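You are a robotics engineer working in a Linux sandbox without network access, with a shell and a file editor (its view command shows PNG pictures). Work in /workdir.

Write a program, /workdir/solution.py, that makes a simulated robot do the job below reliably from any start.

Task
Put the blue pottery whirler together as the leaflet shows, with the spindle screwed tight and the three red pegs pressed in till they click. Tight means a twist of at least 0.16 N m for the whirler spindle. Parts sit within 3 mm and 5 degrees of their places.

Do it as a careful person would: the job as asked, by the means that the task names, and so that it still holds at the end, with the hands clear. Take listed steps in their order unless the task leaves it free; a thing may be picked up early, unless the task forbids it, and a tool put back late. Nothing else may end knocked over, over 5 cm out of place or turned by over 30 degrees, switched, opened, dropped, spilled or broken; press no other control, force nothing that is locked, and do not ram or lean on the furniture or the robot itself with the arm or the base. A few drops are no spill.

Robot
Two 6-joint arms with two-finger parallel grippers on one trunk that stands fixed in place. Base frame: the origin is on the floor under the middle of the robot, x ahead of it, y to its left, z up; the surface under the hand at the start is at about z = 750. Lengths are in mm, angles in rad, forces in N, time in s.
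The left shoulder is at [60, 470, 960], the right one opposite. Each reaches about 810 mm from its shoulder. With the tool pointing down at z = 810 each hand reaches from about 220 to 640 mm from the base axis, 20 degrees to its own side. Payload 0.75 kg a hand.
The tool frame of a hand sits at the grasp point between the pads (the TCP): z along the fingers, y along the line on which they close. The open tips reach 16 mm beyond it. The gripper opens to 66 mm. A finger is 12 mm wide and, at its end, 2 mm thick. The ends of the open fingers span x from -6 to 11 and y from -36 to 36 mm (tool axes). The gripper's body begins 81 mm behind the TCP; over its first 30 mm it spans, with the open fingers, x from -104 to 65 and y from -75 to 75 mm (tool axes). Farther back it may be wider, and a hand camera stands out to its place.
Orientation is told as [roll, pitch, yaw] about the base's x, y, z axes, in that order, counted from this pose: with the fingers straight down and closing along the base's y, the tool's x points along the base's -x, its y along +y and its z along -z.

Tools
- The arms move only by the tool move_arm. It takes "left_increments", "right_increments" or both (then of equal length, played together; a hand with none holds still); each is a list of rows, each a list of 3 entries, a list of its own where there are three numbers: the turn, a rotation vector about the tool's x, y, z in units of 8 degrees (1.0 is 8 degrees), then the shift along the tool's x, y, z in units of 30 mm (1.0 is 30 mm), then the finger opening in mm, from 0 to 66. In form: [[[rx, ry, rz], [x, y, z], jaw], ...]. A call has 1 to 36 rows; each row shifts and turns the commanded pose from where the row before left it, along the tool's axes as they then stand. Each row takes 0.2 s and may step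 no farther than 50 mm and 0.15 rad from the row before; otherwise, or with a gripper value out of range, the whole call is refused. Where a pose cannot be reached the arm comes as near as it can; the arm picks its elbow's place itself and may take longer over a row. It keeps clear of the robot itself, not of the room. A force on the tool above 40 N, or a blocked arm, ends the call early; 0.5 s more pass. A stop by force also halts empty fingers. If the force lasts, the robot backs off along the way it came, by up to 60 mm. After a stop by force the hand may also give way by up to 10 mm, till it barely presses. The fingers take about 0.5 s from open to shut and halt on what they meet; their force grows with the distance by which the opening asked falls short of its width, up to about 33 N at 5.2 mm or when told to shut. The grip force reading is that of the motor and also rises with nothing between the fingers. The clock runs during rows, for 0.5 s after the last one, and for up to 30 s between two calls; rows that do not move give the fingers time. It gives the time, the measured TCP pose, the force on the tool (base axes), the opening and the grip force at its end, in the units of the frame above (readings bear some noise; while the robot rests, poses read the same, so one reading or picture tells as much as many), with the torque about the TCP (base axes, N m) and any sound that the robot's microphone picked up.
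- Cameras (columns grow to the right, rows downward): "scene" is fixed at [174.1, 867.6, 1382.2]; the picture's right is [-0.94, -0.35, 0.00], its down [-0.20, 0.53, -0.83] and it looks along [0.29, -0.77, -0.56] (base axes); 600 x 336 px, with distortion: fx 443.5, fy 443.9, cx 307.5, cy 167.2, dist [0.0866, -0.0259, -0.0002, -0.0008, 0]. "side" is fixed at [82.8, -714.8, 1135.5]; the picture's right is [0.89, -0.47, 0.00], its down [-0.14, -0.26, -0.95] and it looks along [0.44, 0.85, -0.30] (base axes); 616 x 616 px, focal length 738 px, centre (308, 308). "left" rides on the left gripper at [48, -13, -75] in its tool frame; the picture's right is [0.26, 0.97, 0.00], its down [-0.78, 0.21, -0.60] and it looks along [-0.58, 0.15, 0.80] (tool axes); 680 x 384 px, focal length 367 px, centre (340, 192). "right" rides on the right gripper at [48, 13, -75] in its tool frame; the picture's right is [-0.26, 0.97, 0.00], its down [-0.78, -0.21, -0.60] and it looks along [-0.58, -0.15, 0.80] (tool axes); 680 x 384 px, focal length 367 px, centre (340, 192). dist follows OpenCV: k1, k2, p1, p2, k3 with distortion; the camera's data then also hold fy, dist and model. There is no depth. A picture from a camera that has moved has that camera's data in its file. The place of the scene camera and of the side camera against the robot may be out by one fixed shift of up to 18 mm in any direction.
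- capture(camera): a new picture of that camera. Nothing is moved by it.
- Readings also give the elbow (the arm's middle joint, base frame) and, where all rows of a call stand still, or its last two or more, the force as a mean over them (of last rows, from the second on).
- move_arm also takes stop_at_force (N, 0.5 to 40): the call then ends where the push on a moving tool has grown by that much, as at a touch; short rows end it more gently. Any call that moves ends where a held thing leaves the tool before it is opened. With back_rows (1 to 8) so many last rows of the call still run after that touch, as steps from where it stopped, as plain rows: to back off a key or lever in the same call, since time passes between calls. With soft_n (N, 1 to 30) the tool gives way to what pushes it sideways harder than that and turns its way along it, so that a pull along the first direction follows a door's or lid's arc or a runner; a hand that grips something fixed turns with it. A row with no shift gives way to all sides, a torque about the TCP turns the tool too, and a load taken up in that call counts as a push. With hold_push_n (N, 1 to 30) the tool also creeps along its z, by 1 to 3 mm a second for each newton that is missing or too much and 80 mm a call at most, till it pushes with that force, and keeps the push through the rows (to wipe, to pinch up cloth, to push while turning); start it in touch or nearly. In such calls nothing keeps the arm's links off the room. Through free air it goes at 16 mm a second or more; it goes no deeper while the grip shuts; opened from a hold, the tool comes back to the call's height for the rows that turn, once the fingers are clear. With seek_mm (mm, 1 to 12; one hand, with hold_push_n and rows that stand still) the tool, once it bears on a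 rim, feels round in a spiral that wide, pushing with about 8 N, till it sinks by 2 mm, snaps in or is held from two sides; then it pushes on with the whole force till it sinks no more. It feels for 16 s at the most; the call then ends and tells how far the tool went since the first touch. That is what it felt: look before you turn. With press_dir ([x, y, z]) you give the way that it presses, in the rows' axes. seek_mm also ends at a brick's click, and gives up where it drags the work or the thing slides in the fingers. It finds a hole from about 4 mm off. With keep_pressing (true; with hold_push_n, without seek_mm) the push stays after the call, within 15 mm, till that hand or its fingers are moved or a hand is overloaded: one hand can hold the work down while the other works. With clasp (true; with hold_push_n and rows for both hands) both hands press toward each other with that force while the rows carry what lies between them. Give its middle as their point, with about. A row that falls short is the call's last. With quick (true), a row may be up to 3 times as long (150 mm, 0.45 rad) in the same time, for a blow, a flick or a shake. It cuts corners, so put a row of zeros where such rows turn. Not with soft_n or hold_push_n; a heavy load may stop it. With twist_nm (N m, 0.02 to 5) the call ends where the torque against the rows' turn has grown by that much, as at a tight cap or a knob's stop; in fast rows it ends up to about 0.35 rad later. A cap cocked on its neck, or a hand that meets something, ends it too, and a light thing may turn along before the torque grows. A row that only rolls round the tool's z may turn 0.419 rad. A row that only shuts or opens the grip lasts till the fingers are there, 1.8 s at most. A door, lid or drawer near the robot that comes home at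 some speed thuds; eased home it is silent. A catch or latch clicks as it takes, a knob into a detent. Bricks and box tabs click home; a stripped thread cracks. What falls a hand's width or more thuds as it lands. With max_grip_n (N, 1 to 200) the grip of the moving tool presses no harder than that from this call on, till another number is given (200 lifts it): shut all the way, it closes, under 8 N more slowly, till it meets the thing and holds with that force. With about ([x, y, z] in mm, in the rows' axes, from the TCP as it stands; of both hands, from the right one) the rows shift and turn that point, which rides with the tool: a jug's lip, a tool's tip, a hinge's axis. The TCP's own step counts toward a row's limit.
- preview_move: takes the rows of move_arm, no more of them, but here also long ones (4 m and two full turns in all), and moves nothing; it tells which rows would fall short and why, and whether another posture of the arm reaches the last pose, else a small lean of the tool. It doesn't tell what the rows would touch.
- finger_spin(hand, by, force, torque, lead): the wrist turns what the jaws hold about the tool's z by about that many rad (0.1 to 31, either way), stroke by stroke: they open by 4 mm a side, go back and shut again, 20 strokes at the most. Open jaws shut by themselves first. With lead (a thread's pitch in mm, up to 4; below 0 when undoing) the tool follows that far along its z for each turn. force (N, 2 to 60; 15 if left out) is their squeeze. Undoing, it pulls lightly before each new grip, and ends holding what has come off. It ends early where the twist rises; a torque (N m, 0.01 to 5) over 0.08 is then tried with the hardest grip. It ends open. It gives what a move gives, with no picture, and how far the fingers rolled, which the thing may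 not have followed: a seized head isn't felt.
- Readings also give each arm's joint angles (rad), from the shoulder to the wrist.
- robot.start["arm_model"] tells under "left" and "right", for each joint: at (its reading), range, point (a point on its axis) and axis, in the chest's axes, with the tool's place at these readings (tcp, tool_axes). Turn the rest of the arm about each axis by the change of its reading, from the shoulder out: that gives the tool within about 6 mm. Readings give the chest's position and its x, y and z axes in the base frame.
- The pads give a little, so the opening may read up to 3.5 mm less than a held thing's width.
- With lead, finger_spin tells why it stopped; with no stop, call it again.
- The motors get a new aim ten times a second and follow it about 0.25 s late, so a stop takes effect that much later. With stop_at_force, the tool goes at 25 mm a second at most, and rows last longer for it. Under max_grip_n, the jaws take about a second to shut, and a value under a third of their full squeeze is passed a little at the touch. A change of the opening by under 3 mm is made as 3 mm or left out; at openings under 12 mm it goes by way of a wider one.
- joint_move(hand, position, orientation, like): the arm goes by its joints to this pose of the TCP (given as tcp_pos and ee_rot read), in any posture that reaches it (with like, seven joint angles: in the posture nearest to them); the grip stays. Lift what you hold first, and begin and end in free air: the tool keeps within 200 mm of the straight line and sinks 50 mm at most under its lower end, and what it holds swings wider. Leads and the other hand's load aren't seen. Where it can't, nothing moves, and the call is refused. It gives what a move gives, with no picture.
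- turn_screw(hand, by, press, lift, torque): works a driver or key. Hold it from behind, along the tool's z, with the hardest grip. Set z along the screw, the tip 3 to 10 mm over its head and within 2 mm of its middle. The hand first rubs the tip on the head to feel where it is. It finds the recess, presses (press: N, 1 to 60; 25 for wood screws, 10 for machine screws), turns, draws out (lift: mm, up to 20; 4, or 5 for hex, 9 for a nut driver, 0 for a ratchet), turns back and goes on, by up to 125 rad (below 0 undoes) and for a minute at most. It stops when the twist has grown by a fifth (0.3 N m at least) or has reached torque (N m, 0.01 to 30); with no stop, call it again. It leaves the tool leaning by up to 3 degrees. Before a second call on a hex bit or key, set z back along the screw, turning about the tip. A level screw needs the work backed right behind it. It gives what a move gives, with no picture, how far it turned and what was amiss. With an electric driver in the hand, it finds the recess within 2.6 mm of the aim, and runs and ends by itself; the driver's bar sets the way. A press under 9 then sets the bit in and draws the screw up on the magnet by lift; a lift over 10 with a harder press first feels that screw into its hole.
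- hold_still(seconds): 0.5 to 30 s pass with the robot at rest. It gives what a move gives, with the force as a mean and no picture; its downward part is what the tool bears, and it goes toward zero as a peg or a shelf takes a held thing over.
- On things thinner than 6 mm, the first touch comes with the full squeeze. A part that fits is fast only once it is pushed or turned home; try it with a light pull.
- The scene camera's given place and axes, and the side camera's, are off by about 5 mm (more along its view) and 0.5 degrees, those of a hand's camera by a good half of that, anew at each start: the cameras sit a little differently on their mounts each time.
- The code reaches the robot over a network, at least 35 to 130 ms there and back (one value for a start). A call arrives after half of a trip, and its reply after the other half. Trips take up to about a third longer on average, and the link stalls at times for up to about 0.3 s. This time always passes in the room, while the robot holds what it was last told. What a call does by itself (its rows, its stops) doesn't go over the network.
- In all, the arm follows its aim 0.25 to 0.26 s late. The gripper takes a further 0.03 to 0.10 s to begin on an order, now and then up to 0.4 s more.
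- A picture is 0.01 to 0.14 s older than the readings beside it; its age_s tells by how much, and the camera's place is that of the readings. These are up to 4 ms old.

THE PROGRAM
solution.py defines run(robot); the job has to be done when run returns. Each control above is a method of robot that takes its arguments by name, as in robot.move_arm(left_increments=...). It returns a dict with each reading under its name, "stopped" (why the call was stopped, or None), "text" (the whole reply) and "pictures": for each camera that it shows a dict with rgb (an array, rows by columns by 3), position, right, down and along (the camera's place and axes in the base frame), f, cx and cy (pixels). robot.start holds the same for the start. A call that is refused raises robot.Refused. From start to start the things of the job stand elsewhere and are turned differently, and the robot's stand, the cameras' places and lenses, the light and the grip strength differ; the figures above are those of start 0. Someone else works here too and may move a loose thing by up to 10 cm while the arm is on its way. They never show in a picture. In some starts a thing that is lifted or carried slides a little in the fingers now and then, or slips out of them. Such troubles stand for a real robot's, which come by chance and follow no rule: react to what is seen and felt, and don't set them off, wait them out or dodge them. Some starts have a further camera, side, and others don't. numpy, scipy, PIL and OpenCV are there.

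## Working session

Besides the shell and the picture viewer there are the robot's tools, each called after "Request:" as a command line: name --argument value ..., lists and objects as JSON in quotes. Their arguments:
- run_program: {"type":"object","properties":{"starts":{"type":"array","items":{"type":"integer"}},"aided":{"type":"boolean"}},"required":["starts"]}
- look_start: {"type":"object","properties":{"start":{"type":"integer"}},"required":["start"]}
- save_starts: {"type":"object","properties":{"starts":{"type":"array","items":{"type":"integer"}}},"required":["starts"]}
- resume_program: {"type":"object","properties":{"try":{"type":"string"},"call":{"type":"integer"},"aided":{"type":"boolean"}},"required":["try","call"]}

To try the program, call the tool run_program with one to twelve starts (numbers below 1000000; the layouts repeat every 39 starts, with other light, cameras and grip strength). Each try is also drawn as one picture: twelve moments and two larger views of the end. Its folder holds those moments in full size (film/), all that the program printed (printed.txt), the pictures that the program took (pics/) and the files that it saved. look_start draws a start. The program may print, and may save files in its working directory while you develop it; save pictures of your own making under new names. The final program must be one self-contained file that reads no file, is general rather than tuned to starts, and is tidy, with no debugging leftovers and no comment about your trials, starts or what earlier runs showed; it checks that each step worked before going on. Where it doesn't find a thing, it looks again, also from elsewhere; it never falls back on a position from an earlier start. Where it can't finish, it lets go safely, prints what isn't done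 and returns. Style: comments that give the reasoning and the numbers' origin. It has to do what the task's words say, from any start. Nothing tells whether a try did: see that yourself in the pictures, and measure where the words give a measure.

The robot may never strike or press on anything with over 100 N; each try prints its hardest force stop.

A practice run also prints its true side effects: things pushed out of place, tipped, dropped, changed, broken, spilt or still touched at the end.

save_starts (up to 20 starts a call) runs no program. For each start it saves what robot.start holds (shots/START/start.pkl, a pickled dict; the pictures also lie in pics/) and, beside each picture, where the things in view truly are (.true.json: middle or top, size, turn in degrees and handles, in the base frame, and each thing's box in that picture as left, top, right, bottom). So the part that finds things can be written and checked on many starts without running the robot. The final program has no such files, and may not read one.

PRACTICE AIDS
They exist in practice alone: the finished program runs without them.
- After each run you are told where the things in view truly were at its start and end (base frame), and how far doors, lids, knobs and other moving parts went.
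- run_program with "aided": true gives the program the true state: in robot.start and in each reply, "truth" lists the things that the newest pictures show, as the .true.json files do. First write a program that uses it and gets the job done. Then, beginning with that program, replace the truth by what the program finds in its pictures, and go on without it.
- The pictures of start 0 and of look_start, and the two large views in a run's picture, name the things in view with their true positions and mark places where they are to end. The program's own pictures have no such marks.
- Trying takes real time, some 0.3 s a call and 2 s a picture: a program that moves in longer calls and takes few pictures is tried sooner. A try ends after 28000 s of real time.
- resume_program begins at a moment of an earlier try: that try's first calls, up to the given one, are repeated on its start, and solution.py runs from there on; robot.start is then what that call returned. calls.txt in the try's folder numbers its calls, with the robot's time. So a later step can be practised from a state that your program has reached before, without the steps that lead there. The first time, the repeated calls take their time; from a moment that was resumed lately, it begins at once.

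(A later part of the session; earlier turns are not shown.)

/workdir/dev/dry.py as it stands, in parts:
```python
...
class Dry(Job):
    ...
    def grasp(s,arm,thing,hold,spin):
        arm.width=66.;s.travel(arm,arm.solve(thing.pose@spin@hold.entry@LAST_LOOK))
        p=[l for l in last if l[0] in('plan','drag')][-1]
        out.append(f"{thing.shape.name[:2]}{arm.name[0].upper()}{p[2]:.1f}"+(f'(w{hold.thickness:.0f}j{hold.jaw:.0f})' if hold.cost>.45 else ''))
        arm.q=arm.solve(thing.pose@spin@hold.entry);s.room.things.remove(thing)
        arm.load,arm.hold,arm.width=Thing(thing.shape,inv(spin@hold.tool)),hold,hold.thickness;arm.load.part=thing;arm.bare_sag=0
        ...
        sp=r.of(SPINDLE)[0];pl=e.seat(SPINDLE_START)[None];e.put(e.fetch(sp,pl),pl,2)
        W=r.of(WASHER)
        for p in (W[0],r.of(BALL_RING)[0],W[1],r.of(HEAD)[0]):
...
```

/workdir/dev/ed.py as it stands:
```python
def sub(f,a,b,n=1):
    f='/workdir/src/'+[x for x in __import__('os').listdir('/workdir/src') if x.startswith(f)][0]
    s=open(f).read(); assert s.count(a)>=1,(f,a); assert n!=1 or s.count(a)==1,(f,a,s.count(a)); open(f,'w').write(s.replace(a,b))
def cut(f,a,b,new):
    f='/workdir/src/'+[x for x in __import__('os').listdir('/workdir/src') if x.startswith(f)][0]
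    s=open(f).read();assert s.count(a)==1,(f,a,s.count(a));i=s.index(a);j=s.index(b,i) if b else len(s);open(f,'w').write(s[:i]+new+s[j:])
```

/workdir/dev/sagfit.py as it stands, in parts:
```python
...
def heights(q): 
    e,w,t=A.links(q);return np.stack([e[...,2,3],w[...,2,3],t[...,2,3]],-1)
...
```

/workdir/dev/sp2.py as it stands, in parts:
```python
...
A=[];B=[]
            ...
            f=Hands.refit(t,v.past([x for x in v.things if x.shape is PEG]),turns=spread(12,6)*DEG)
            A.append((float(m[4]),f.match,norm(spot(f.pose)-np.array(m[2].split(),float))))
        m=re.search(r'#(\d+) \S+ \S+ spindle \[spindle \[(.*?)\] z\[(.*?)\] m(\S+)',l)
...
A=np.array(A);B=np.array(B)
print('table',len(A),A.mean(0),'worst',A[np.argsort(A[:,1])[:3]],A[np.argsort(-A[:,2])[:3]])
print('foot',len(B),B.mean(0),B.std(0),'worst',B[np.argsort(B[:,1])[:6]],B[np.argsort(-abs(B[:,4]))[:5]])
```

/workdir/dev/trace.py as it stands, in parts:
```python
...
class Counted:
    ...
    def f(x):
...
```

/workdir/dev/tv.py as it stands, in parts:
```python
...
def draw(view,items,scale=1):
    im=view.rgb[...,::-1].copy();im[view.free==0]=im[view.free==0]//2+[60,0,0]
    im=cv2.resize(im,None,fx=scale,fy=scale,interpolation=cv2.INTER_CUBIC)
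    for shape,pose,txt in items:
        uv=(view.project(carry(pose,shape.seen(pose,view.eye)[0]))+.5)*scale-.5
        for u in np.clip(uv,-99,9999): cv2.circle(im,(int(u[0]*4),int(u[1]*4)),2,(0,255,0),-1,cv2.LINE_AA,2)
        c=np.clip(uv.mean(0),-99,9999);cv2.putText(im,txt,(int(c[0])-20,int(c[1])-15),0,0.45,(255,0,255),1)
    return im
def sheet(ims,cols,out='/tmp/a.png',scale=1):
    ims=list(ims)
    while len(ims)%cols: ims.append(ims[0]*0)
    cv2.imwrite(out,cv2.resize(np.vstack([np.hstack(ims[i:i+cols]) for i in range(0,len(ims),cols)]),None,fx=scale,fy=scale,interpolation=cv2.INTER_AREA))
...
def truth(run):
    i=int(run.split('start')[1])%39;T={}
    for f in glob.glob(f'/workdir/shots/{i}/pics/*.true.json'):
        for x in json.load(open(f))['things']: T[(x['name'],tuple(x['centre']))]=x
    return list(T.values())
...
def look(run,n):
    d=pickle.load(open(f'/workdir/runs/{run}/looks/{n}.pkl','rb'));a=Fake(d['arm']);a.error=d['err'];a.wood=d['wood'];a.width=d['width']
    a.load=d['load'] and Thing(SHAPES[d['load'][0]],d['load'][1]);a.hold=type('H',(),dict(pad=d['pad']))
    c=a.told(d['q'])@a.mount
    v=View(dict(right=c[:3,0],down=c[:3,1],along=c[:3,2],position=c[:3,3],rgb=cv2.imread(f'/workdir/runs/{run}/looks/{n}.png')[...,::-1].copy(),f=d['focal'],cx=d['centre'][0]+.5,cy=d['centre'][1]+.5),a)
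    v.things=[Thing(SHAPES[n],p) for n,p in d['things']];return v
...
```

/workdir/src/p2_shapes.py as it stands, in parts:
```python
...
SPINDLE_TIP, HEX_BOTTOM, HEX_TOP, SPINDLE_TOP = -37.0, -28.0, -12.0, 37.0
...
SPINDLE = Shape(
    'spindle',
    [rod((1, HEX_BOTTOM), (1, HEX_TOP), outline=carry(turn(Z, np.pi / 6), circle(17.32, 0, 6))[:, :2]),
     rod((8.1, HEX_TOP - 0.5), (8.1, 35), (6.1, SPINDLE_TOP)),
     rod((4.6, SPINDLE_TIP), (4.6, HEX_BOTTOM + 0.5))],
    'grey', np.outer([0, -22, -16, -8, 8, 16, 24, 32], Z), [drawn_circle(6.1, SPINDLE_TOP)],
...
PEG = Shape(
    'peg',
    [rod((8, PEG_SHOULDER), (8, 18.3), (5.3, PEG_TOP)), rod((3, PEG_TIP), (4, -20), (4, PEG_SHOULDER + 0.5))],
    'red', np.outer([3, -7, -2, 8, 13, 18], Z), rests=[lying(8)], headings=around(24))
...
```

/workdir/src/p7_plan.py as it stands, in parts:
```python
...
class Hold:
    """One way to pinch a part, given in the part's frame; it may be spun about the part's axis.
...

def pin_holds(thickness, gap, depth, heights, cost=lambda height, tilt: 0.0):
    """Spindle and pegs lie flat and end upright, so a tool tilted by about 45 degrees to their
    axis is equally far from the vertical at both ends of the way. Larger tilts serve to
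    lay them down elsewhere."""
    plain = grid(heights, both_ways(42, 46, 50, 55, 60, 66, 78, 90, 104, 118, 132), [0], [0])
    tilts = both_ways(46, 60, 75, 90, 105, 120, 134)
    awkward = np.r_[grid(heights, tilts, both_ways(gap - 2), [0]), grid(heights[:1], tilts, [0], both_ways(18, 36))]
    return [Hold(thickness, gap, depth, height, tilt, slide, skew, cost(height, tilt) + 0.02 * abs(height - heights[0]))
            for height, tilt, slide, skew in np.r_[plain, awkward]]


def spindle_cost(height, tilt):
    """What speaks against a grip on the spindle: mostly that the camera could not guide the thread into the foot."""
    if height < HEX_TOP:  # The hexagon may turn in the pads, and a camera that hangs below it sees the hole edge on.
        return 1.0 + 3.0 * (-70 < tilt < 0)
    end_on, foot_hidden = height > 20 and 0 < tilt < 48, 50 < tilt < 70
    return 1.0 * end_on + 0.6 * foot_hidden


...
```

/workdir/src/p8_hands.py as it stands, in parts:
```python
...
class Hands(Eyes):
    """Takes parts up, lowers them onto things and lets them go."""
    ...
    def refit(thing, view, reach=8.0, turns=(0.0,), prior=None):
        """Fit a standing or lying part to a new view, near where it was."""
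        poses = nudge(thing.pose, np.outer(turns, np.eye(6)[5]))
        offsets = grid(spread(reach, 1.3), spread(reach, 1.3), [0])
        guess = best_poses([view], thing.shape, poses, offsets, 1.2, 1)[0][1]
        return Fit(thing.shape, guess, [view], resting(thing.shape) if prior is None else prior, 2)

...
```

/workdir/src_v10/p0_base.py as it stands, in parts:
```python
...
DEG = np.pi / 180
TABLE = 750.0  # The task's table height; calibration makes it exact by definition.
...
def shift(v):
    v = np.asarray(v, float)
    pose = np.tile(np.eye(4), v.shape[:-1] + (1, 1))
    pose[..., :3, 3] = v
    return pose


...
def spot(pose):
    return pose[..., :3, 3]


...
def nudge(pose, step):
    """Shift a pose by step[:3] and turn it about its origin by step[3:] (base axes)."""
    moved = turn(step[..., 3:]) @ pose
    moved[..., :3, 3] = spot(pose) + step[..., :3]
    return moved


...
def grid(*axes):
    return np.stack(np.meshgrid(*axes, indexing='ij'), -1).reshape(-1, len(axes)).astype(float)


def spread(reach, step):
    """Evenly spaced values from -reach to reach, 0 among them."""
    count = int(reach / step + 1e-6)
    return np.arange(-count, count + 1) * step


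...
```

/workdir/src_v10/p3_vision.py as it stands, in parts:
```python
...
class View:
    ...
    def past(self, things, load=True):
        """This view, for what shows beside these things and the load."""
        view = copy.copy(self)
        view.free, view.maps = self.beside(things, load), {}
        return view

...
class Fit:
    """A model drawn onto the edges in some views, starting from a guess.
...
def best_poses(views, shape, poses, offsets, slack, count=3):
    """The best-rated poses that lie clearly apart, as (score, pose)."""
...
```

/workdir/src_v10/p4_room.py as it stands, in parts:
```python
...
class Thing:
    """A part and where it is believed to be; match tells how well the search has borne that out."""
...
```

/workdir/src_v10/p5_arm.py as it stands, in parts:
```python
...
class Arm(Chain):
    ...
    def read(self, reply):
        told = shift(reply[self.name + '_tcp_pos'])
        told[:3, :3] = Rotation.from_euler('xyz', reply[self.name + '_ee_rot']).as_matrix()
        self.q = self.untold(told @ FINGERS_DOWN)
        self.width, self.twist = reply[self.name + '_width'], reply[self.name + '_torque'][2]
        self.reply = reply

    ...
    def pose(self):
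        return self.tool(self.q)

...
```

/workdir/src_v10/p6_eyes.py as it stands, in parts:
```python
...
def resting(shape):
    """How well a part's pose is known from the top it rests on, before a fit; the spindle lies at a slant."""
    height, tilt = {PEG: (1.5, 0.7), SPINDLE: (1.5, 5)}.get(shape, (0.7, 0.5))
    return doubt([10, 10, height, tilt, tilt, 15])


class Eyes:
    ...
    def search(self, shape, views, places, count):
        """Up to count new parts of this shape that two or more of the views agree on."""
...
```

```bash
cd /workdir && python3 - <<'EOF'
exec(open('dev/ed.py').read())
sub('p7','cost=lambda height, tilt: 0.0):','cost=lambda *_: 0.0):')
sub('p7','''    return [Hold(thickness, gap, depth, height, tilt, slide, skew, cost(height, tilt) + 0.02 * abs(height - heights[0]))
''','''    return [Hold(thickness, gap, depth, height, tilt, slide, skew,
                 cost(height, tilt, skew) + 0.02 * abs(height - heights[0]))
''')
sub('p7','''def spindle_cost(height, tilt):
    """What speaks against a grip on the spindle: mostly that the camera could not guide the thread into the foot."""
    if height < HEX_TOP:  # The hexagon may turn in the pads, and a camera that hangs below it sees the hole edge on.
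        return 1.0 + 3.0 * (-70 < tilt < 0)
''','''def spindle_cost(height, tilt, skew):
    """What speaks against a grip on the spindle: mostly that the camera could not guide the thread into the foot."""
    if height < HEX_TOP:
        # Closing fingers hardly bring the hexagon round, and a camera that hangs below it sees the hole edge on.
        return 1.0 + 1.0 * bool(skew) + 3.0 * (-70 < tilt < 0)
''')
s=open('dev/sp2.py').read()
s=s.replace("            A.append(","            if norm(spot(f.pose)-np.array(m[2].split(),float))>3: print(run,l[:200],spot(f.pose),f.pose[:3,2],f.match,spot(t.pose))\n            A.append(")
s=s.replace("m=re.search(r'#(\\d+) \\S+ \\S+ spindle","m=None and re.search(r'#(\\d+) \\S+ \\S+ spindle").replace("print('foot'","0 and print('foot'")
open('/tmp/sp3.py','w').write(s)
EOF
export OMP_NUM_THREADS=1; python3 /tmp/sp3.py 0 > /tmp/a & python3 /tmp/sp3.py 1; wait; cat /tmp/a
```

```text
051_start215 #71 t220 c70 before <spindle [303.4   95.38 763.3 ] z[ 0.    0.99 -0.14]> [spindle [302.8   96.54 761.61] z[ 0.    0.98 -0.18] m0.74 v1.00 t0.85] [302.91  93.23 761.1 ] [ 0.    0.99 -0.16] 0.8978102189781022 [303.4   95.38 763.3 ]
062_start406 #52 t169 c77 before <spindle [ 561.45 -150.54  760.47] z[-0.66 -0.75 -0.05]> [spindle [ 568.92 -143.74  761.17] z[-0.67 -0.75  0.02] m0.64 v1.00 t0.97] [ 558.18 -156.23  760.61] [-0.66 -0.75 -0.02] 0.528 [ 561.45 -150.54  760.47]
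table 31 [0.71 0.72 1.11] worst [[0.2  0.17 0.4 ]
 [0.25 0.31 0.61]
 [0.47 0.46 0.08]] [[ 0.64  0.53 16.48]
 [ 0.74  0.9   3.35]
 [ 0.85  0.71  2.11]]
052_start233 #131 t337 c84 before <spindle [ 408.19 -213.88  780.42] z[-0.86  0.5  -0.14]> [spindle [ 401.76 -206.21  779.61] z[-0.91  0.39 -0.1 ] m0.39 v1.00 t0.76] [ 405.   -204.95  778.47] [-0.84  0.48 -0.24] 0.37341772151898733 [ 408.19 -213.88  780.42]
058_start345 #48 t160 c55 before <spindle [ 428.31 -196.26  763.3 ] z[ 0.93 -0.35 -0.14]> [spindle [ 429.14 -196.67  763.25] z[ 0.93 -0.34 -0.13] m0.75 v0.89 t0.76] [ 427.07 -196.19  759.7 ] [ 0.93 -0.34 -0.17] 0.8120300751879699 [ 428.31 -196.26  763.3 ]
table 29 [0.77 0.78 1.04] worst [[0.39 0.37 3.66]
 [0.64 0.64 0.13]
 [0.65 0.67 1.58]] [[0.75 0.81 4.14]
 [0.39 0.37 3.66]
 [0.77 0.75 2.67]]
```

```bash
cd /workdir && grep "" runs/062_start406/trace.txt | grep -i "spindle" | head -20 | cut -c1-250; grep -o "whirler spindle middle[^;]*" -m1 runs/062_start406/*.txt | head -2; cat > /tmp/v.py <<'EOF'
exec(open('/workdir/dev/tv.py').read())
v=look('062_start406',52);t=[t for t in v.things if t.shape is SPINDLE][0]
f=Hands.refit(t,v,turns=spread(12,6)*DEG)
print([x for x in truth('062_start406') if 'spindle' in x['name']][:1])
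sheet([draw(v,[(SPINDLE,f.pose,'')],2),draw(v,[(SPINDLE,t.pose,'')],2)],1,'/workdir/v.png')
EOF
python3 /tmp/v.py
```

```text
#47 t122 c64 search 0.68 [spindle [ 561.45 -150.54  760.47] z[-0.66 -0.75 -0.05] m0.66 v1.00 t0.87] 3 False [spindle [ 562.02 -150.15  760.22] z[-0.71 -0.69 -0.13] m0.66 v1.00 t0.41]
#47 t122 c65 search 0.68 [spindle [ 561.45 -150.54  760.47] z[-0.66 -0.75 -0.05] m0.66 v1.00 t0.87] 3 False [spindle [ 562.02 -150.15  760.22] z[-0.71 -0.69 -0.13] m0.66 v1.00 t0.41]
#47 t122 c65 search 0.53 [spindle [ 566.25 -153.4   761.37] z[ 0.75  0.66 -0.07] m0.41 v1.00 t0.95] 3 False [spindle [ 564.68 -151.64  760.76] z[ 0.67  0.74 -0.07] m0.45 v1.00 t0.70]
#47 t122 c66 search 0.53 [spindle [ 566.25 -153.4   761.37] z[ 0.75  0.66 -0.07] m0.41 v1.00 t0.95] 3 False [spindle [ 564.68 -151.64  760.76] z[ 0.67  0.74 -0.07] m0.45 v1.00 t0.70]
#47 t122 c71 things <foot [463.44 113.03 750.  ] z[0. 0. 1.]> <leaflet [658.64 164.73 754.14] z[ 0.5  -0.03  0.87]> <head [547.1  300.58 750.  ] z[0. 0. 1.]> <peg [345.19  83.03 758.  ] z[-0.22 -0.97  0.  ]> <peg [580.95 114.94 758.  ] z[ 0.98 -0.2  
#47 t122 c76 plan <spindle [ 561.45 -150.54  760.47] z[-0.66 -0.75 -0.05]> 3.62 right H(w16 jaw32 h24 tilt-42 c0.4) P[0. 0. 0.]z[0. 0. 1.] None
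#52 t169 c77 before <spindle [ 561.45 -150.54  760.47] z[-0.66 -0.75 -0.05]> [spindle [ 568.92 -143.74  761.17] z[-0.67 -0.75  0.02] m0.64 v1.00 t0.97]
#62 t179 c78 load <spindle [-13.39   0.    30.42] z[ 0.67  0.   -0.74]> P[-6.5  -0.12 21.48]z[ 0.79  0.01 -0.61] [spindle [ 557.45 -153.86  808.36] z[-0.66 -0.74 -0.14] m0.90 v0.44 t0.97]
#67 t193 c79 load <spindle [-6.5  -0.12 21.48] z[ 0.79  0.01 -0.61]> P[-6.5  -0.12 21.48]z[ 0.79  0.01 -0.61] [spindle [463.19 113.11 837.9 ] z[0.   0.01 1.  ] m0.76 v0.44 t0.97]
#83 t217 c80 spindle [spindle [460.92 112.79 829.3 ] z[-0.01  0.01  1.  ] m0.89 v1.00 t0.50]
#91 t237 c80 spindle [spindle [460.61 112.69 825.85] z[-0.01  0.01  1.  ] m0.82 v1.00 t0.94]
#98 t256 c80 spindle [spindle [460.32 112.94 824.32] z[-0.01  0.01  1.  ] m0.72 v1.00 t0.96]
#108 t275 c81 spindle [spindle [460.88 112.76 823.07] z[-0.01  0.01  1.  ] m0.80 v1.00 t0.97]
#117 t294 c81 spindle [spindle [460.75 112.7  822.07] z[-0.01  0.01  1.  ] m0.86 v1.00 t0.96]
#133 t325 c82 spindle [spindle [461.07 112.97 820.17] z[-0.01 -0.    1.  ] m0.88 v1.00 t0.97]
#145 t358 c82 spindle [spindle [460.8  112.96 819.35] z[-0.  0.  1.] m0.90 v1.00 t0.97]
#162 t392 c83 spindle [spindle [461.41 112.39 818.04] z[ 0.01 -0.01  1.  ] m0.89 v0.72 t0.97]
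[{'name': 'whirler spindle', 'centre': [560.0, -149.0, 763.0], 'size': [35.0, 30.0, 74.0], 'yaw': -37.0, 'tilt': 98, 'foot_top_z': [743.0, 783.0]}]
```

View /workdir/v.png

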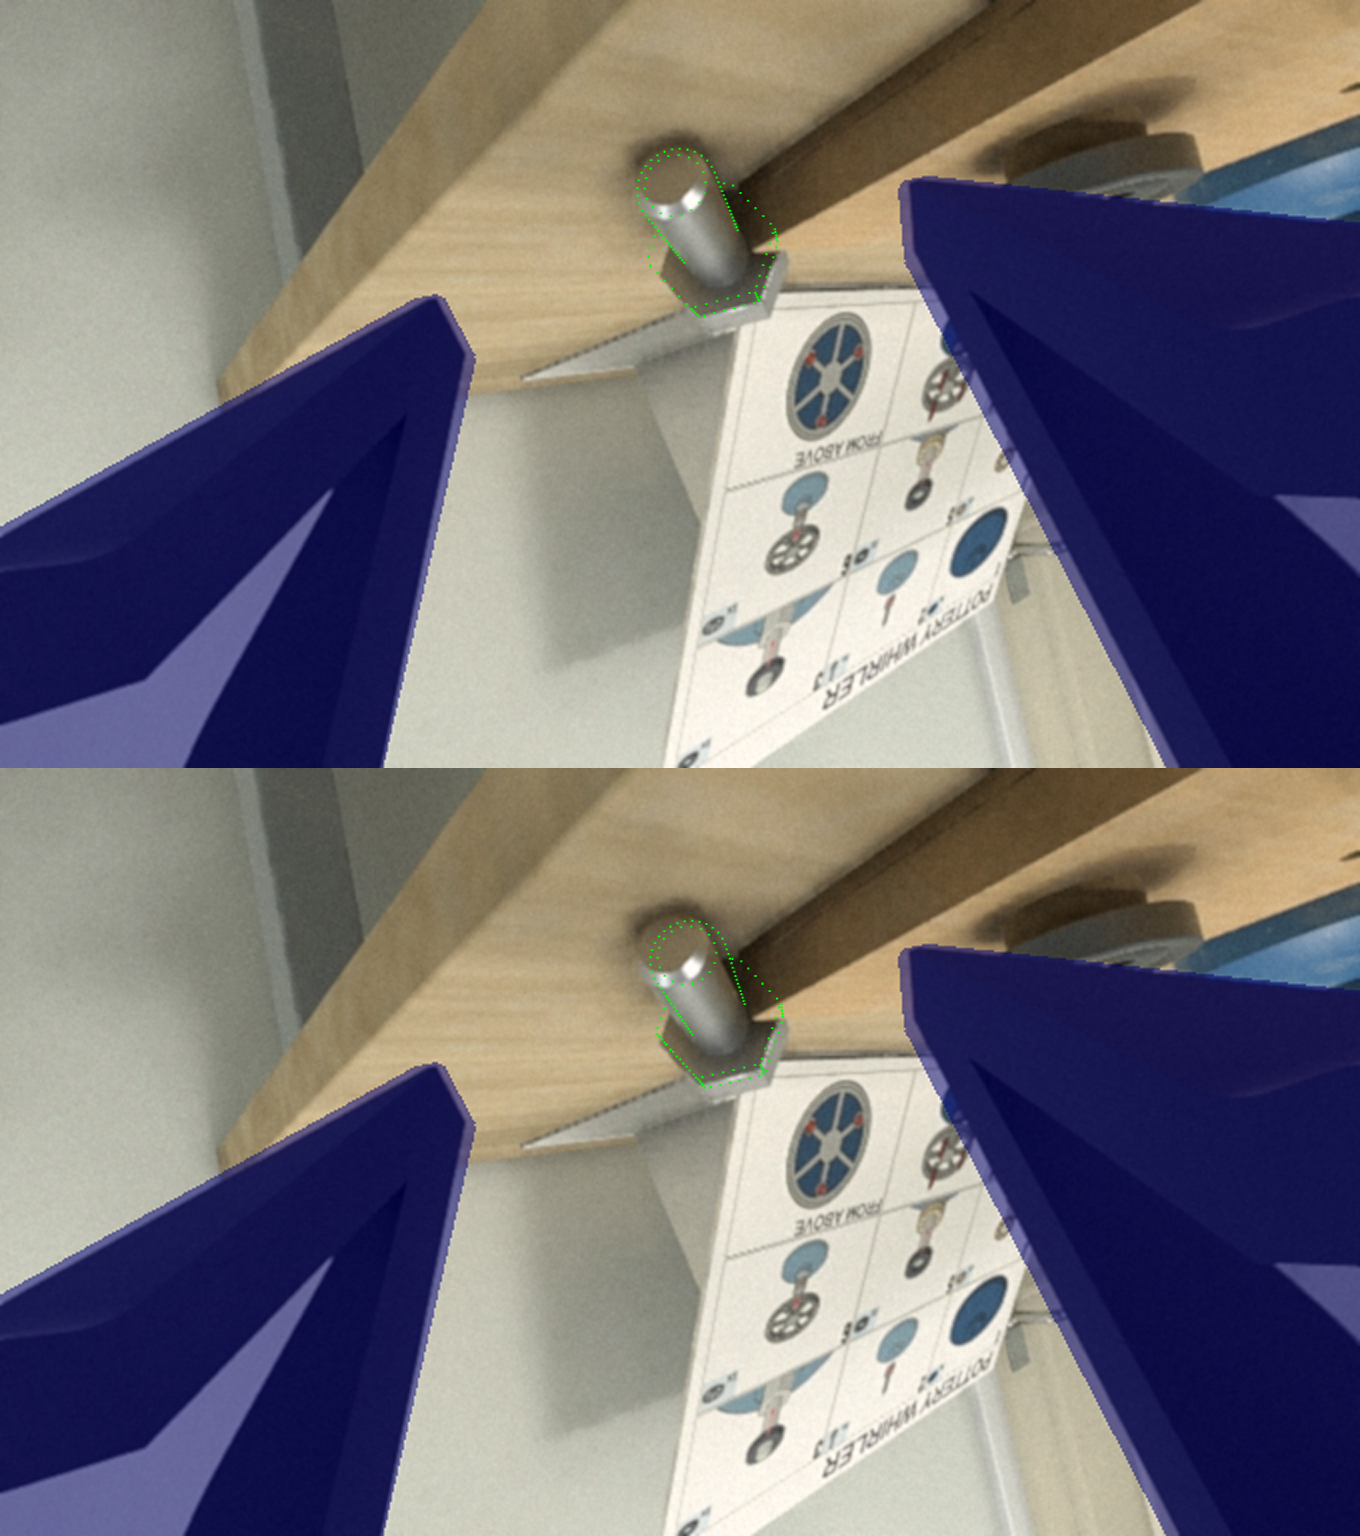

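```bash
cd /workdir && sed -n 150,330p src/p6_*.py
```

```text
        for _ in range(3):
            self.learn_wood()
            self.find_foot()
            if self.sight_foot(tips):
                return self.learn_wood()
            # Sightings that keep disagreeing mean that the foot was moved meanwhile.
            self.views = [self.look(arm) for arm in self.arms]
            for arm in self.arms:
                arm.error = np.r_[np.zeros(6), arm.error[6:9], np.zeros(9)]
        raise Trouble('the arms could not be calibrated on the foot')

    def sight_foot(self, tips, wanted=8):
        """Gather sightings till each arm has enough that agree; tells whether it has."""
        sightings, covariance = [], np.diag(np.r_[ERROR_SIZES, ERROR_SIZES, 30, 30] ** 2)
        for _ in range(3 * wanted + 2):
            counts = {arm: sum(sighting[0] is arm for sighting in sightings) for arm in self.arms}
            arm = self.right if counts.get(self.right, wanted) < wanted else self.left
            if counts[arm] >= wanted:
                return True
            # At first the hand may be 30 mm from where it seems to be.
            if not self.go_to_best(arm, *self.telling_stands(arm, covariance), margin=45 if counts[arm] < 2 else 22):
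                break
            view = self.look(arm)
            self.learn_wood()  # The first picture may have shown little of the table, or that in glare.
            fit = self.see_foot(view)
            if fit:
                sightings.append((arm, view.q, inv(view.camera) @ fit.pose, self.weights(fit, view)))
                covariance, misfits = self.adjust(tips, sightings)
                TRACE('calib', arm, fit, misfits.max())
                if counts[arm] >= 4 and misfits.max() > 7:  # Five errors of size 1 make about 2.2.
                    del sightings[misfits.argmax()]
                    covariance, _ = self.adjust(tips, sightings)
        return False

    @staticmethod
    def weights(fit, view):
        """What turns a sighting's errors in place and tilt into independent ones of size 1."""
        # Edges are good to about half a pixel; the joints' readings to 0.15 mm and 0.05 degrees.
        covariance = inv(fit.knowledge / 0.5 ** 2 + doubt([30, 30, 30, 5, 5, 0.1]))[:5, :5]
        sight = spot(fit.pose) - view.eye
        covariance[:3, :3] += (0.15 ** 2 + (0.05 * DEG * norm(sight)) ** 2) * np.eye(3) + np.outer(sight, sight) / 1e6
        covariance[3:, 3:] += (0.15 * DEG) ** 2 * np.eye(2)
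        return inv(np.linalg.cholesky(covariance))

    def learn_wood(self):
        """Bring the views up to date, and take the table's colour in each camera from them."""
        for view in self.views:
            view.place()
        for arm in self.arms:
            tints = np.hstack([view.wood() for view in self.views if view.arm is arm])
            if tints.shape[1] > 50:
                arm.wood = np.median(tints, 1)

    def find_foot(self):
        """The foot roughly, from the newest pictures or else from further ones."""
        self.room.things, self.room.wall = [], 540.0
        views = self.views
        for _ in range(14):
            fits = [fit for fit in map(self.see_foot, views) if fit]
            if fits:
                place = spot(max(fits, key=lambda fit: fit.match * fit.visible).pose)
                self.foot = Thing(FOOT, shift(np.r_[place[:2], TABLE]))
                # The leaflet cannot stand nearer than the foot's far rim.
                self.room.things, self.room.wall, self.work_area = [self.foot], place[0] + 80, place - 40 * Y
                return
            views = [self.explore(self.views, area(10), self.work_area)]
        raise Trouble('the foot is nowhere to be seen')

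    def explore(self, views, wanted, centre):
        """Take the picture that shows most of those wanted places which the views have not, first near centre."""
        def shown(camera, mask):
            # A place counts only if a part on it would show whole, from near and steep enough.
            local = carry(inv(camera), wanted + 10 * Z)
            inland = cv2.distanceTransform(np.pad(mask[1:-1, 1:-1], 1), cv2.DIST_L2, 3)
            room = self.optics.look_up(inland, self.optics.pixels(local)) * local[..., 2] / self.optics.focal
            distance = norm(local, axis=-1)
            return np.clip(room / 30, 0, 1) * (distance < 500) * (spot(camera)[..., 2:] - TABLE > 0.6 * distance)

        large = [thing for thing in self.room.things if thing.shape in (FOOT, HEAD, LEAFLET)]
        need = (Room(large).distance(wanted + 20 * Z, table=False) > 0) / (1 + (apart(wanted, centre) / 400) ** 2)
        need *= np.where((np.abs(wanted - self.work_area)[:, :2] < WORK_AREA).all(1), 1, 0.03)
        for view in views:
            bare = view.look_up(view.beside(large), view.project(wanted + 10 * Z))
            need *= 1 - (0.2 + 0.55 * bare) * shown(view.camera, view.free)
        options = []
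        for arm in self.arms:
            targets = wanted[self.chance.choice(len(wanted), 2000, p=(need + 1e-9) / (need + 1e-9).sum())]
            q = self.stands(arm, targets, (300, 440), flattest=45, count=2000)[:150]
            if len(q):
                cameras = arm.camera(q)
                gain = shown(cameras, self.optics.between_fingers(arm)) @ need
                for view in views[-3:]:  # Only views from different sides tell a part's height.
                    gain *= 1 - 0.4 * np.exp(-(norm(spot(cameras) - view.eye, axis=1) / 130) ** 2)
                # A hand that holds something is better left at rest.
                options.append((-gain / (1 + 0.05 * np.abs(q - arm.q).max(1) + 2 * bool(arm.load)), q, arm))
        for costs, q, arm in sorted(options, key=lambda option: option[0].min()):
            if self.go_to_best(arm, q, costs):
                return self.look(arm)
        raise Trouble('no place to look from')

    def find_leaflet(self):
        places = grid(self.foot.middle[0] + np.arange(80, 340, 8), np.arange(-250, 450, 12), [TABLE])
        poses = turn(Z, SHEET.headings) @ LEANING
        for _ in range(4):
            guess = best_poses(self.views, SHEET, poses, places, 7, 1)[0][1]
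            fit = Fit(SHEET, guess, self.views, doubt([20, 20, 1, 0.5, 0.5, 5]), 10)
            TRACE('leaflet', fit)
            if fit.match > 0.4 and fit.tint > 0.45:
                self.room.things.append(Thing(LEAFLET, fit.pose))
                return
            self.explore([], places[places[:, 0] < self.foot.middle[0] + 230][::5], self.foot.middle)
        raise Trouble('the leaflet is nowhere to be seen')

    def search(self, shape, views, places, count):
        """Up to count new parts of this shape that two or more of the views agree on."""
        known = [thing for thing in self.room.things if thing.shape is not BOARD]
        hiding = [] if shape in THICKNESS else known
        masks = [view.beside(hiding) for view in views]
        step, levels, candidates = STEPS[shape], np.unique(places[:, 2]), []
        guesses = []
        for score, guess in scan(views, masks, RIM if shape is HEAD else shape, places, step):
            if score > 0.45 and all(norm((spot(guess) - spot(other)) / [14, 14, 6]) > 1 for other in guesses):
                guesses.append(guess)
        guesses = guesses[:2 + (count + 1) * len(levels)]
        # Which way round a pin lies shows only in the finer search.
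        if shape in (PEG, SPINDLE):
            guesses += [guess @ (END_FOR_END if shape is PEG else turn(X, np.pi)) for guess in guesses]
        for guess in guesses:
            body = carry(guess, shape.skin)
            best = showing_best(views, masks, body, 3)
            if len(best) < 2:
                continue
            # The search is done again, finer, in the views that show just this place.
            headings = shape.headings
            if shape in (PEG, SPINDLE):
                headings = np.arctan2(guess[1, 2], guess[0, 2]) + spread(10, 5) * DEG
            place = np.r_[spot(guess)[:2], levels[np.abs(levels - body[:, 2].min()).argmin()]]
            nearby = place + grid(*[spread(3 * step, 2)] * 2, [0])
            score, guess = best_poses(best, shape, shape.poses(headings), nearby, 1.8, 1)[0]
            fit = Fit(shape, guess, [view.past(hiding) for view in best], resting(shape))
            # The cameras' places are a little off; a part that nearly rests on its top does rest on it.
            off = between(guess, fit.pose)
            rests = abs(off[2]) < 3.2 and abs(lean(fit.pose) - lean(guess)) < 4 * DEG
            thing = Thing(shape, nudge(guess, off * [1, 1, 0, 0, 0, 1]) if rests else fit.pose, fit.match)
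            # Someone may have moved it meanwhile, so the newest picture of the place must agree.
            newest = max(showing_best(views, masks, body, 8), key=views.index)
            latest = Fit(shape, fit.pose, [newest.past(hiding)], resting(shape))
            TRACE('search', score, fit, len(best), rests, latest)
            if fit.match > 0.42 and score + fit.match > 1.12 and fit.tint > 0.5 and latest.match + latest.tint > 0.8:
                candidates.append((score + fit.worth, thing))
        found = []
        # A part also fits fairly well a little farther along the line of sight, so the best fits go first.
        for _, thing in sorted(candidates, key=lambda candidate: -candidate[0]):
            if all(other.distance(carry(thing.pose, shape.skin)).min() > -4 and norm(other.middle - thing.middle) > 14
                   and (other.shape is not shape or shape not in THICKNESS or apart(other.middle, thing.middle) > 30)
                   for other in known + found):
                found.append(thing)
        return found[:count]

    def search_fallen(self, shape, views, places):
        """The best fit of a part that lies on a known thing, leans or stands on end, its middle near places; or None."""
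        known = Room([thing for thing in self.room.things if thing.shape is not LEAFLET])
        # Known parts of its own kind would lend it their colour and edges.
        twins = [thing for thing in known.things if thing.shape is shape or {shape, thing.shape} <= set(THICKNESS)]
        views = [view.past(twins) for view in views]
        masks, step, fits = [view.free for view in views], STEPS[shape] + 1, []
        gaps = np.minimum(known.distance(places, table=False), places[:, 2] - TABLE)
        places = places[(gaps > 0.35 * (shape.high - shape.low).min()) & (gaps < shape.radius)]
        for _, guess in scan(views, masks, RIM if shape is HEAD else shape, places, step, fallen=True)[:16]:
            best = showing_best(views, masks, carry(guess, shape.skin), 3)
            middle = carry(guess, shape.middle[None])[0]
            if len(best) < 2 or any(norm(thing.middle - middle) < 11 for thing in known.things):
                continue
            spins = turn(Z, {HEAD: HEAD.headings[::2], SPINDLE: around(24)[:4]}.get(shape, [0.0]))
            tilts = turn(np.r_[[0 * Z], circle(7 * DEG, 0, 6)])
            poses = (guess @ shift(shape.middle) @ tilts[:, None] @ spins @ shift(-shape.middle)).reshape(-1, 4, 4)
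            _, guess = best_poses(best, shape, poses, grid(*[spread(step, step / 2)] * 3), 1.5, 1)[0]
            fit = Fit(shape, guess, best, doubt([10, 10, 10, 15, 15, 15]))
            body = carry(fit.pose, shape.skin)
            gap = min(known.distance(body, table=False).min(), body[:, 2].min() - TABLE)
            TRACE('fallen', fit, gap)
```

```bash
cd /workdir && cat > /tmp/sp4.py <<'EOF'
exec(open('/workdir/dev/tv.py').read())
import re,os
def refit2(thing,view,reach=8.,turns=(0.,)):
    poses = nudge(thing.pose, np.outer(turns, np.eye(6)[5]))
    offsets = grid(spread(reach, 1.3), spread(reach, 1.3), [0])
    return [Fit(thing.shape,g,[view],resting(thing.shape),2) for _,g in best_poses([view], thing.shape, poses, offsets, 1.2, 3)]
for d in sorted(glob.glob('/workdir/runs/0[3-6]*'))[int(sys.argv[1])::2]:
    run=d.split('/')[-1]
    try: T=open(d+'/trace.txt').read().split('\n')
    except: continue
    first=True
    for l in T:
        m=re.search(r'plan <spindle.*?> \S+ (\w+) H\((w\d+) jaw\d+ (h\S+) (tilt\S+) (c\S+)\)',l)
        if m: hold=m.groups()[1:4]
        m=re.search(r'#(\d+) .* before <spindle.*?> \[spindle \[(.*?)\] z\[(.*?)\] m(\S+)',l)
        if m and os.path.exists(f'{d}/looks/{m[1]}.pkl'):
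            v=look(run,int(m[1]));t=[t for t in v.things if t.shape is SPINDLE][0];v=v.past([x for x in v.things if x.shape is PEG])
            f=Hands.refit(t,v,turns=spread(12,6)*DEG)
            ax=t.pose[:3,2];rest=min(shift(np.r_[t.pose[:2,3],TABLE])@SPINDLE.poses([np.arctan2(ax[1],ax[0])]),key=lambda p:abs(p[2,3]-t.pose[2,3]))
            g=max(refit2(Thing(SPINDLE,rest),v,turns=spread(12,6)*DEG),key=lambda f:f.match)
            al=lambda f:(spot(f.pose)-spot(t.pose))@ax
            o=(np.array(m[2].split(),float)-spot(t.pose))@ax
            if max(abs(al(f)),abs(al(g)),abs(o))>2.5 or abs(g.match-f.match)>.08: print(run[:3],run.split('start')[1],*hold,f'z{t.pose[2,3]:.1f} old {o:.1f} m{m[4]} now {al(f):.1f} m{f.match:.2f} alt {al(g):.1f} m{g.match:.2f}')
EOF
export OMP_NUM_THREADS=1; python3 /tmp/sp4.py 0 > /tmp/a & python3 /tmp/sp4.py 1; wait; cat /tmp/a
sed -i "s|(f'(w{hold.thickness:.0f}j{hold.jaw:.0f})' if hold.cost>.45 else '')|(f'(w{hold.thickness:.0f}j{hold.jaw:.0f})' if hold.cost>.45 else '')+(f'[h{carry(hold.tool,hold.pad[None])[0,2]:.0f} t{np.arctan2(hold.tool[0,2],-hold.tool[2,2])/DEG:.0f}]' if thing.shape is SPINDLE else '')|" dev/dry.py
sed 's/^        W=r.of(WASHER)/        print(i,*out,flush=True);continue/' dev/dry.py > /tmp/drysp.py
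python3 /tmp/drysp.py 1 $(seq 0 38) > /tmp/a & python3 /tmp/drysp.py 2 $(seq 0 38) > /tmp/b; wait; paste /tmp/a /tmp/b | sed 's/<[^>]*>//g'
```

```text
032 48 w16 h4 tilt66 z765.3 old -1.7 m0.64 now -2.1 m0.67 alt -2.0 m0.87
033 12 w16 h4 tilt-66 z765.3 old -0.6 m0.85 now -0.7 m0.88 alt -1.1 m0.54
037 16 w16 h24 tilt-46 z763.3 old 2.6 m0.70 now 2.3 m0.78 alt 2.3 m0.78
038 22 w16 h4 tilt-66 z763.3 old 2.8 m0.79 now 3.4 m0.76 alt 3.4 m0.76
039 24 w16 h4 tilt-50 z763.3 old 2.6 m0.83 now 1.8 m0.84 alt 1.8 m0.85
039 26 w16 h4 tilt-66 z763.3 old 3.4 m0.87 now 3.1 m0.90 alt 3.1 m0.90
042 36 w16 h4 tilt-50 z763.3 old 2.6 m0.51 now 2.4 m0.58 alt 1.9 m0.84
042 38 w16 h4 tilt50 z781.1 old -3.6 m0.38 now -3.9 m0.44 alt -5.9 m0.36
052 233 w16 h4 tilt50 z780.4 old 9.4 m0.39 now 7.4 m0.37 alt 7.1 m0.46
052 233 w16 h4 tilt-50 z779.6 old 1.6 m0.75 now 0.9 m0.80 alt -5.2 m0.35
058 367 w16 h24 tilt-46 z763.3 old 3.0 m0.72 now 2.0 m0.77 alt 2.0 m0.77
065 416 w16 h4 tilt-66 z763.3 old 2.9 m0.85 now 2.6 m0.86 alt 2.6 m0.86
033 5 w16 h24 tilt42 z787.2 old -3.2 m0.32 now -3.5 m0.29 alt -16.7 m0.19
033 5 w16 h24 tilt42 z781.2 old -2.8 m0.18 now -1.4 m0.19 alt -3.5 m0.36
036 15 w16 h4 tilt-50 z765.3 old 3.0 m0.68 now 1.1 m0.82 alt 0.8 m0.83
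036 9 w16 h4 tilt-66 z765.3 old 5.0 m0.52 now 4.0 m0.56 alt 3.0 m0.81
038 21 w16 h4 tilt104 z763.3 old -4.7 m0.84 now -4.7 m0.83 alt -4.7 m0.83
039 25 w16 h4 tilt-60 z765.3 old -3.6 m0.25 now -4.8 m0.21 alt 4.8 m0.31
039 27 w16 h4 tilt66 z780.4 old -0.9 m0.78 now -0.8 m0.82 alt 0.0 m0.50
041 35 w35 h-20 tilt120 z765.3 old 9.5 m0.29 now 9.1 m0.26 alt 12.4 m0.25
041 35 w16 h4 tilt-55 z779.7 old -0.2 m0.78 now -1.1 m0.69 alt -9.4 m0.39
041 35 w35 h-20 tilt66 z780.1 old -0.6 m0.69 now -0.6 m0.68 alt 1.4 m0.51
051 169 w16 h4 tilt-60 z764.1 old 0.9 m0.85 now -1.2 m0.71 alt 0.5 m0.87
060 390 w35 h-20 tilt-50 z765.3 old -0.8 m0.47 now -0.7 m0.46 alt -0.6 m0.74
061 402 w16 h4 tilt-66 z770.5 old -0.6 m0.91 now -0.6 m0.93 alt -13.1 m0.46
062 406 w16 h24 tilt-42 z760.5 old -10.1 m0.64 now 6.4 m0.53 alt -0.1 m0.77
065 415 w16 h4 tilt66 z765.3 old -7.4 m0.20 now -7.3 m0.17 alt -5.4 m0.20
065 417 w16 h4 tilt-50 z780.7 old 1.7 m0.82 now 1.3 m0.80 alt -5.1 m0.38
0 [0] spR4.2(w35j47)[h-20 t-50]	0 [0] spR4.0(w35j47)[h-20 t-50]
1 peL4.3> foL1.9 [140] spR1.7[h4 t42]	1 peL4.3> foL2.0 [140] spR1.7[h4 t42]
2 [0] spL2.6[h14 t66]	2 [0] spL2.6[h14 t66]
3 foL0.1 [40] spR5.1[h4 t-104]> spL2.4[h4 t66]	3 foL0.0 [40] spR4.9[h4 t-104]> spL2.4[h4 t-46]
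4 [0] spL4.1(w16j32)[h4 t-66]	4 [0] spL4.1(w16j32)[h4 t-66]
5 [0] spL4.0(w16j39)[h4 t60]	5 [0] spL3.7(w16j39)[h4 t60]
6 foL0.1 [34] spR2.3[h4 t-50]	6 foL0.0 [34] spR2.3[h4 t-46]
7 [0] spL2.9(w16j32)[h4 t-60]	7 [0] spL2.9(w16j32)[h4 t-60]
8 foL0.4 [69] spR4.0[h4 t66]	8 foL0.3 [69] spR3.7[h4 t66]
9 foL0.1 [36] spR8.4(w16j32)[h4 t105]> spR2.2[h4 t-50]	9 foL0.1 [36] spR8.3(w16j32)[h4 t105]> spR2.2[h4 t-50]
10 [0] spR3.0(w16j32)[h4 t-55]	10 [0] spR3.0(w16j32)[h4 t-55]
11 [0] spR3.4[h4 t66]	11 [0] spR3.4[h4 t66]
12 [0] spR6.0[h4 t104]> spL2.2[h4 t-50]	12 [0] spR6.0[h4 t104]> spL2.2[h4 t-50]
13 [0] spL2.3[h4 t66]	13 [0] spL2.3[h4 t66]
14 [0] spR2.4[h4 t-50]	14 [0] spR2.7[h4 t-50]
15 [0] spR1.6[h4 t-42]	15 [0] spR1.7[h4 t-42]
16 [0] spR3.2[h24 t-50]	16 [0] spR3.3[h24 t-50]
17 [0] spL5.6[h4 t-104]> spL2.1[h4 t-50]	17 [0] spL5.5[h4 t-104]> spL2.3[h4 t-50]
18 [0] spR2.6[h4 t55]	18 [0] spR2.6[h14 t55]
19 [0] spL2.5[h4 t55]	19 [0] spL2.4[h4 t55]
20 [0] spL5.3[h4 t-104]> spL2.3[h4 t-50]	20 [0] spL5.3[h4 t-104]> spL2.3[h4 t-50]
21 foL0.2 [60] spR5.7[h4 t90]> spR2.2[h4 t-50]	21 foL0.3 [60] spR5.9[h4 t104]>b spR2.3[h4 t-46]
22 [0] spL2.9[h4 t66]	22 [0] spL3.0[h4 t66]
23 [0] spL6.3(w16j39)[h4 t-60]	23 [0] spL5.3(w16j39)[h4 t-60]
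24 [0] spR8.1(w35j47)[h-20 t118]> spL2.2[h4 t-50]	24 [0] spR7.8(w35j47)[h-20 t-118]>b spR2.4[h4 t-50]
25 [0] spR7.2(w16j39)[h4 t-60]	25 [0] spR9.4(w35j61)[h-20 t-60]
26 peL4.4> foL0.5 [80] spR4.1(w16j32)[h4 t-66]	26 peL4.4> foL0.1 [80] spR4.6(w35j47)[h-20 t-60]
27 [0] spR7.4[h14 t118]> spL2.5[h4 t66]	27 [0] spR7.7[h14 t118]> spL2.5[h4 t66]
28 [0] spR1.7[h4 t42]	28 [0] spR1.7[h4 t42]
29 foL0.1 [34] spR3.1[h14 t55]	29 foL0.0 [34] spR3.0[h14 t55]
30 [0] spR2.9[h24 t66]	30 [0] spR2.9[h24 t66]
31 [0] spL7.4(w35j47)[h-20 t132]> spL2.1[h4 t-50]	31 [0] spL7.3(w35j47)[h-20 t132]> spL2.1[h4 t-50]
32 peL4.3> foL0.7 [100] spR3.0[h4 t-50]	32 peL4.3> foL0.5 [100] spR3.0[h4 t-46]
33 [0] spR2.3[h4 t60]	33 [0] spR2.6[h4 t60]
34 [0] spL3.9[h4 t66]	34 [0] spL4.0[h4 t66]
35 [0] spR3.5[h24 t42]	35 [0] spR3.3[h24 t42]
36 [0] spL9.5(w35j47)[h-20 t105]> spL2.1[h4 t-50]	36 [0] spL9.5(w35j47)[h-20 t105]> spL2.1[h4 t-46]
37 [0] spL5.9[h4 t-104]> spL2.1[h4 t-46]	37 [0] spL5.8[h4 t-104]> spL2.1[h4 t-46]
38 peR4.4> foL0.8 [134] spR12.2(w35j61)[h-20 t-134]>b spR2.3[h4 t-46]	38 peR4.4> foL0.8 [134] spR12.3(w35j61)[h-20 t134]>b spR2.3[h4 t-50]
```

```bash
cd /workdir; ls; cat build.sh; wc -l src/*; ls dev
```

```text
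__pycache__
build.sh
dev
pics
runs
shots
solution.py
src
src_v1
src_v10
src_v2
src_v3
src_v3b
src_v4
src_v5
src_v6
src_v7
src_v8
src_v9
start0
v.png
#!/bin/bash
# build.sh experiment.py -> solution.py with tracing ; build.sh -> final
cd /workdir
if [ -n "$1" ]; then cat src/p?_*.py dev/trace.py $1 > solution.py; else cat src/p?_*.py | grep -v '^ *TRACE(' > solution.py; fi
python3 -m py_compile solution.py
   136 src/p0_base.py
    83 src/p1_kin.py
   251 src/p2_shapes.py
   294 src/p3_vision.py
   167 src/p4_room.py
   141 src/p5_arm.py
   401 src/p6_eyes.py
   180 src/p7_plan.py
   220 src/p8_hands.py
   607 src/p9_job.py
  2480 total
aims.py
an1.py
an2.py
an3.py
an4.py
bias.py
carry1.py
carry2.py
cover.py
crops.py
dark.py
dips.sh
dry.py
dry2.py
e1.py
e10.py
e11.py
e12.py
e13.py
e14.py
e15.py
e16.py
e17.py
e18.py
e19.py
e2.py
e20.py
e21.py
e3.py
e30.py
e4.py
e5.py
e6.py
e7.py
e8.py
e9.py
ed.py
fing.py
geo1.py
geo2.py
geo3.py
geo4.py
geo5.py
geo6.py
inhand.py
ins.py
ins2.py
ins3.py
ins3.sh
jt.py
kin.py
last.py
lastlook.py
ld.py
ld2.py
lg.py
mc.py
moved.py
noway.py
offset.py
p7_old.py
pegs.py
plan1.py
plan2.py
plan3.py
plan4.py
r390.py
r425.py
reach.py
refind.py
sagfit.py
sfm.py
sfm_004_start0.pkl
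sfm_004_start5.pkl
shapes.py
sheet.py
slips.py
sp2.py
stiff.py
stiff2.py
sum.py
surv.py
sv.py
t.sh
top.py
tr.sh
trace.py
tv.py
unused.py
views_004_start0.pkl
views_004_start5.pkl
vis.py
wood1.py
```

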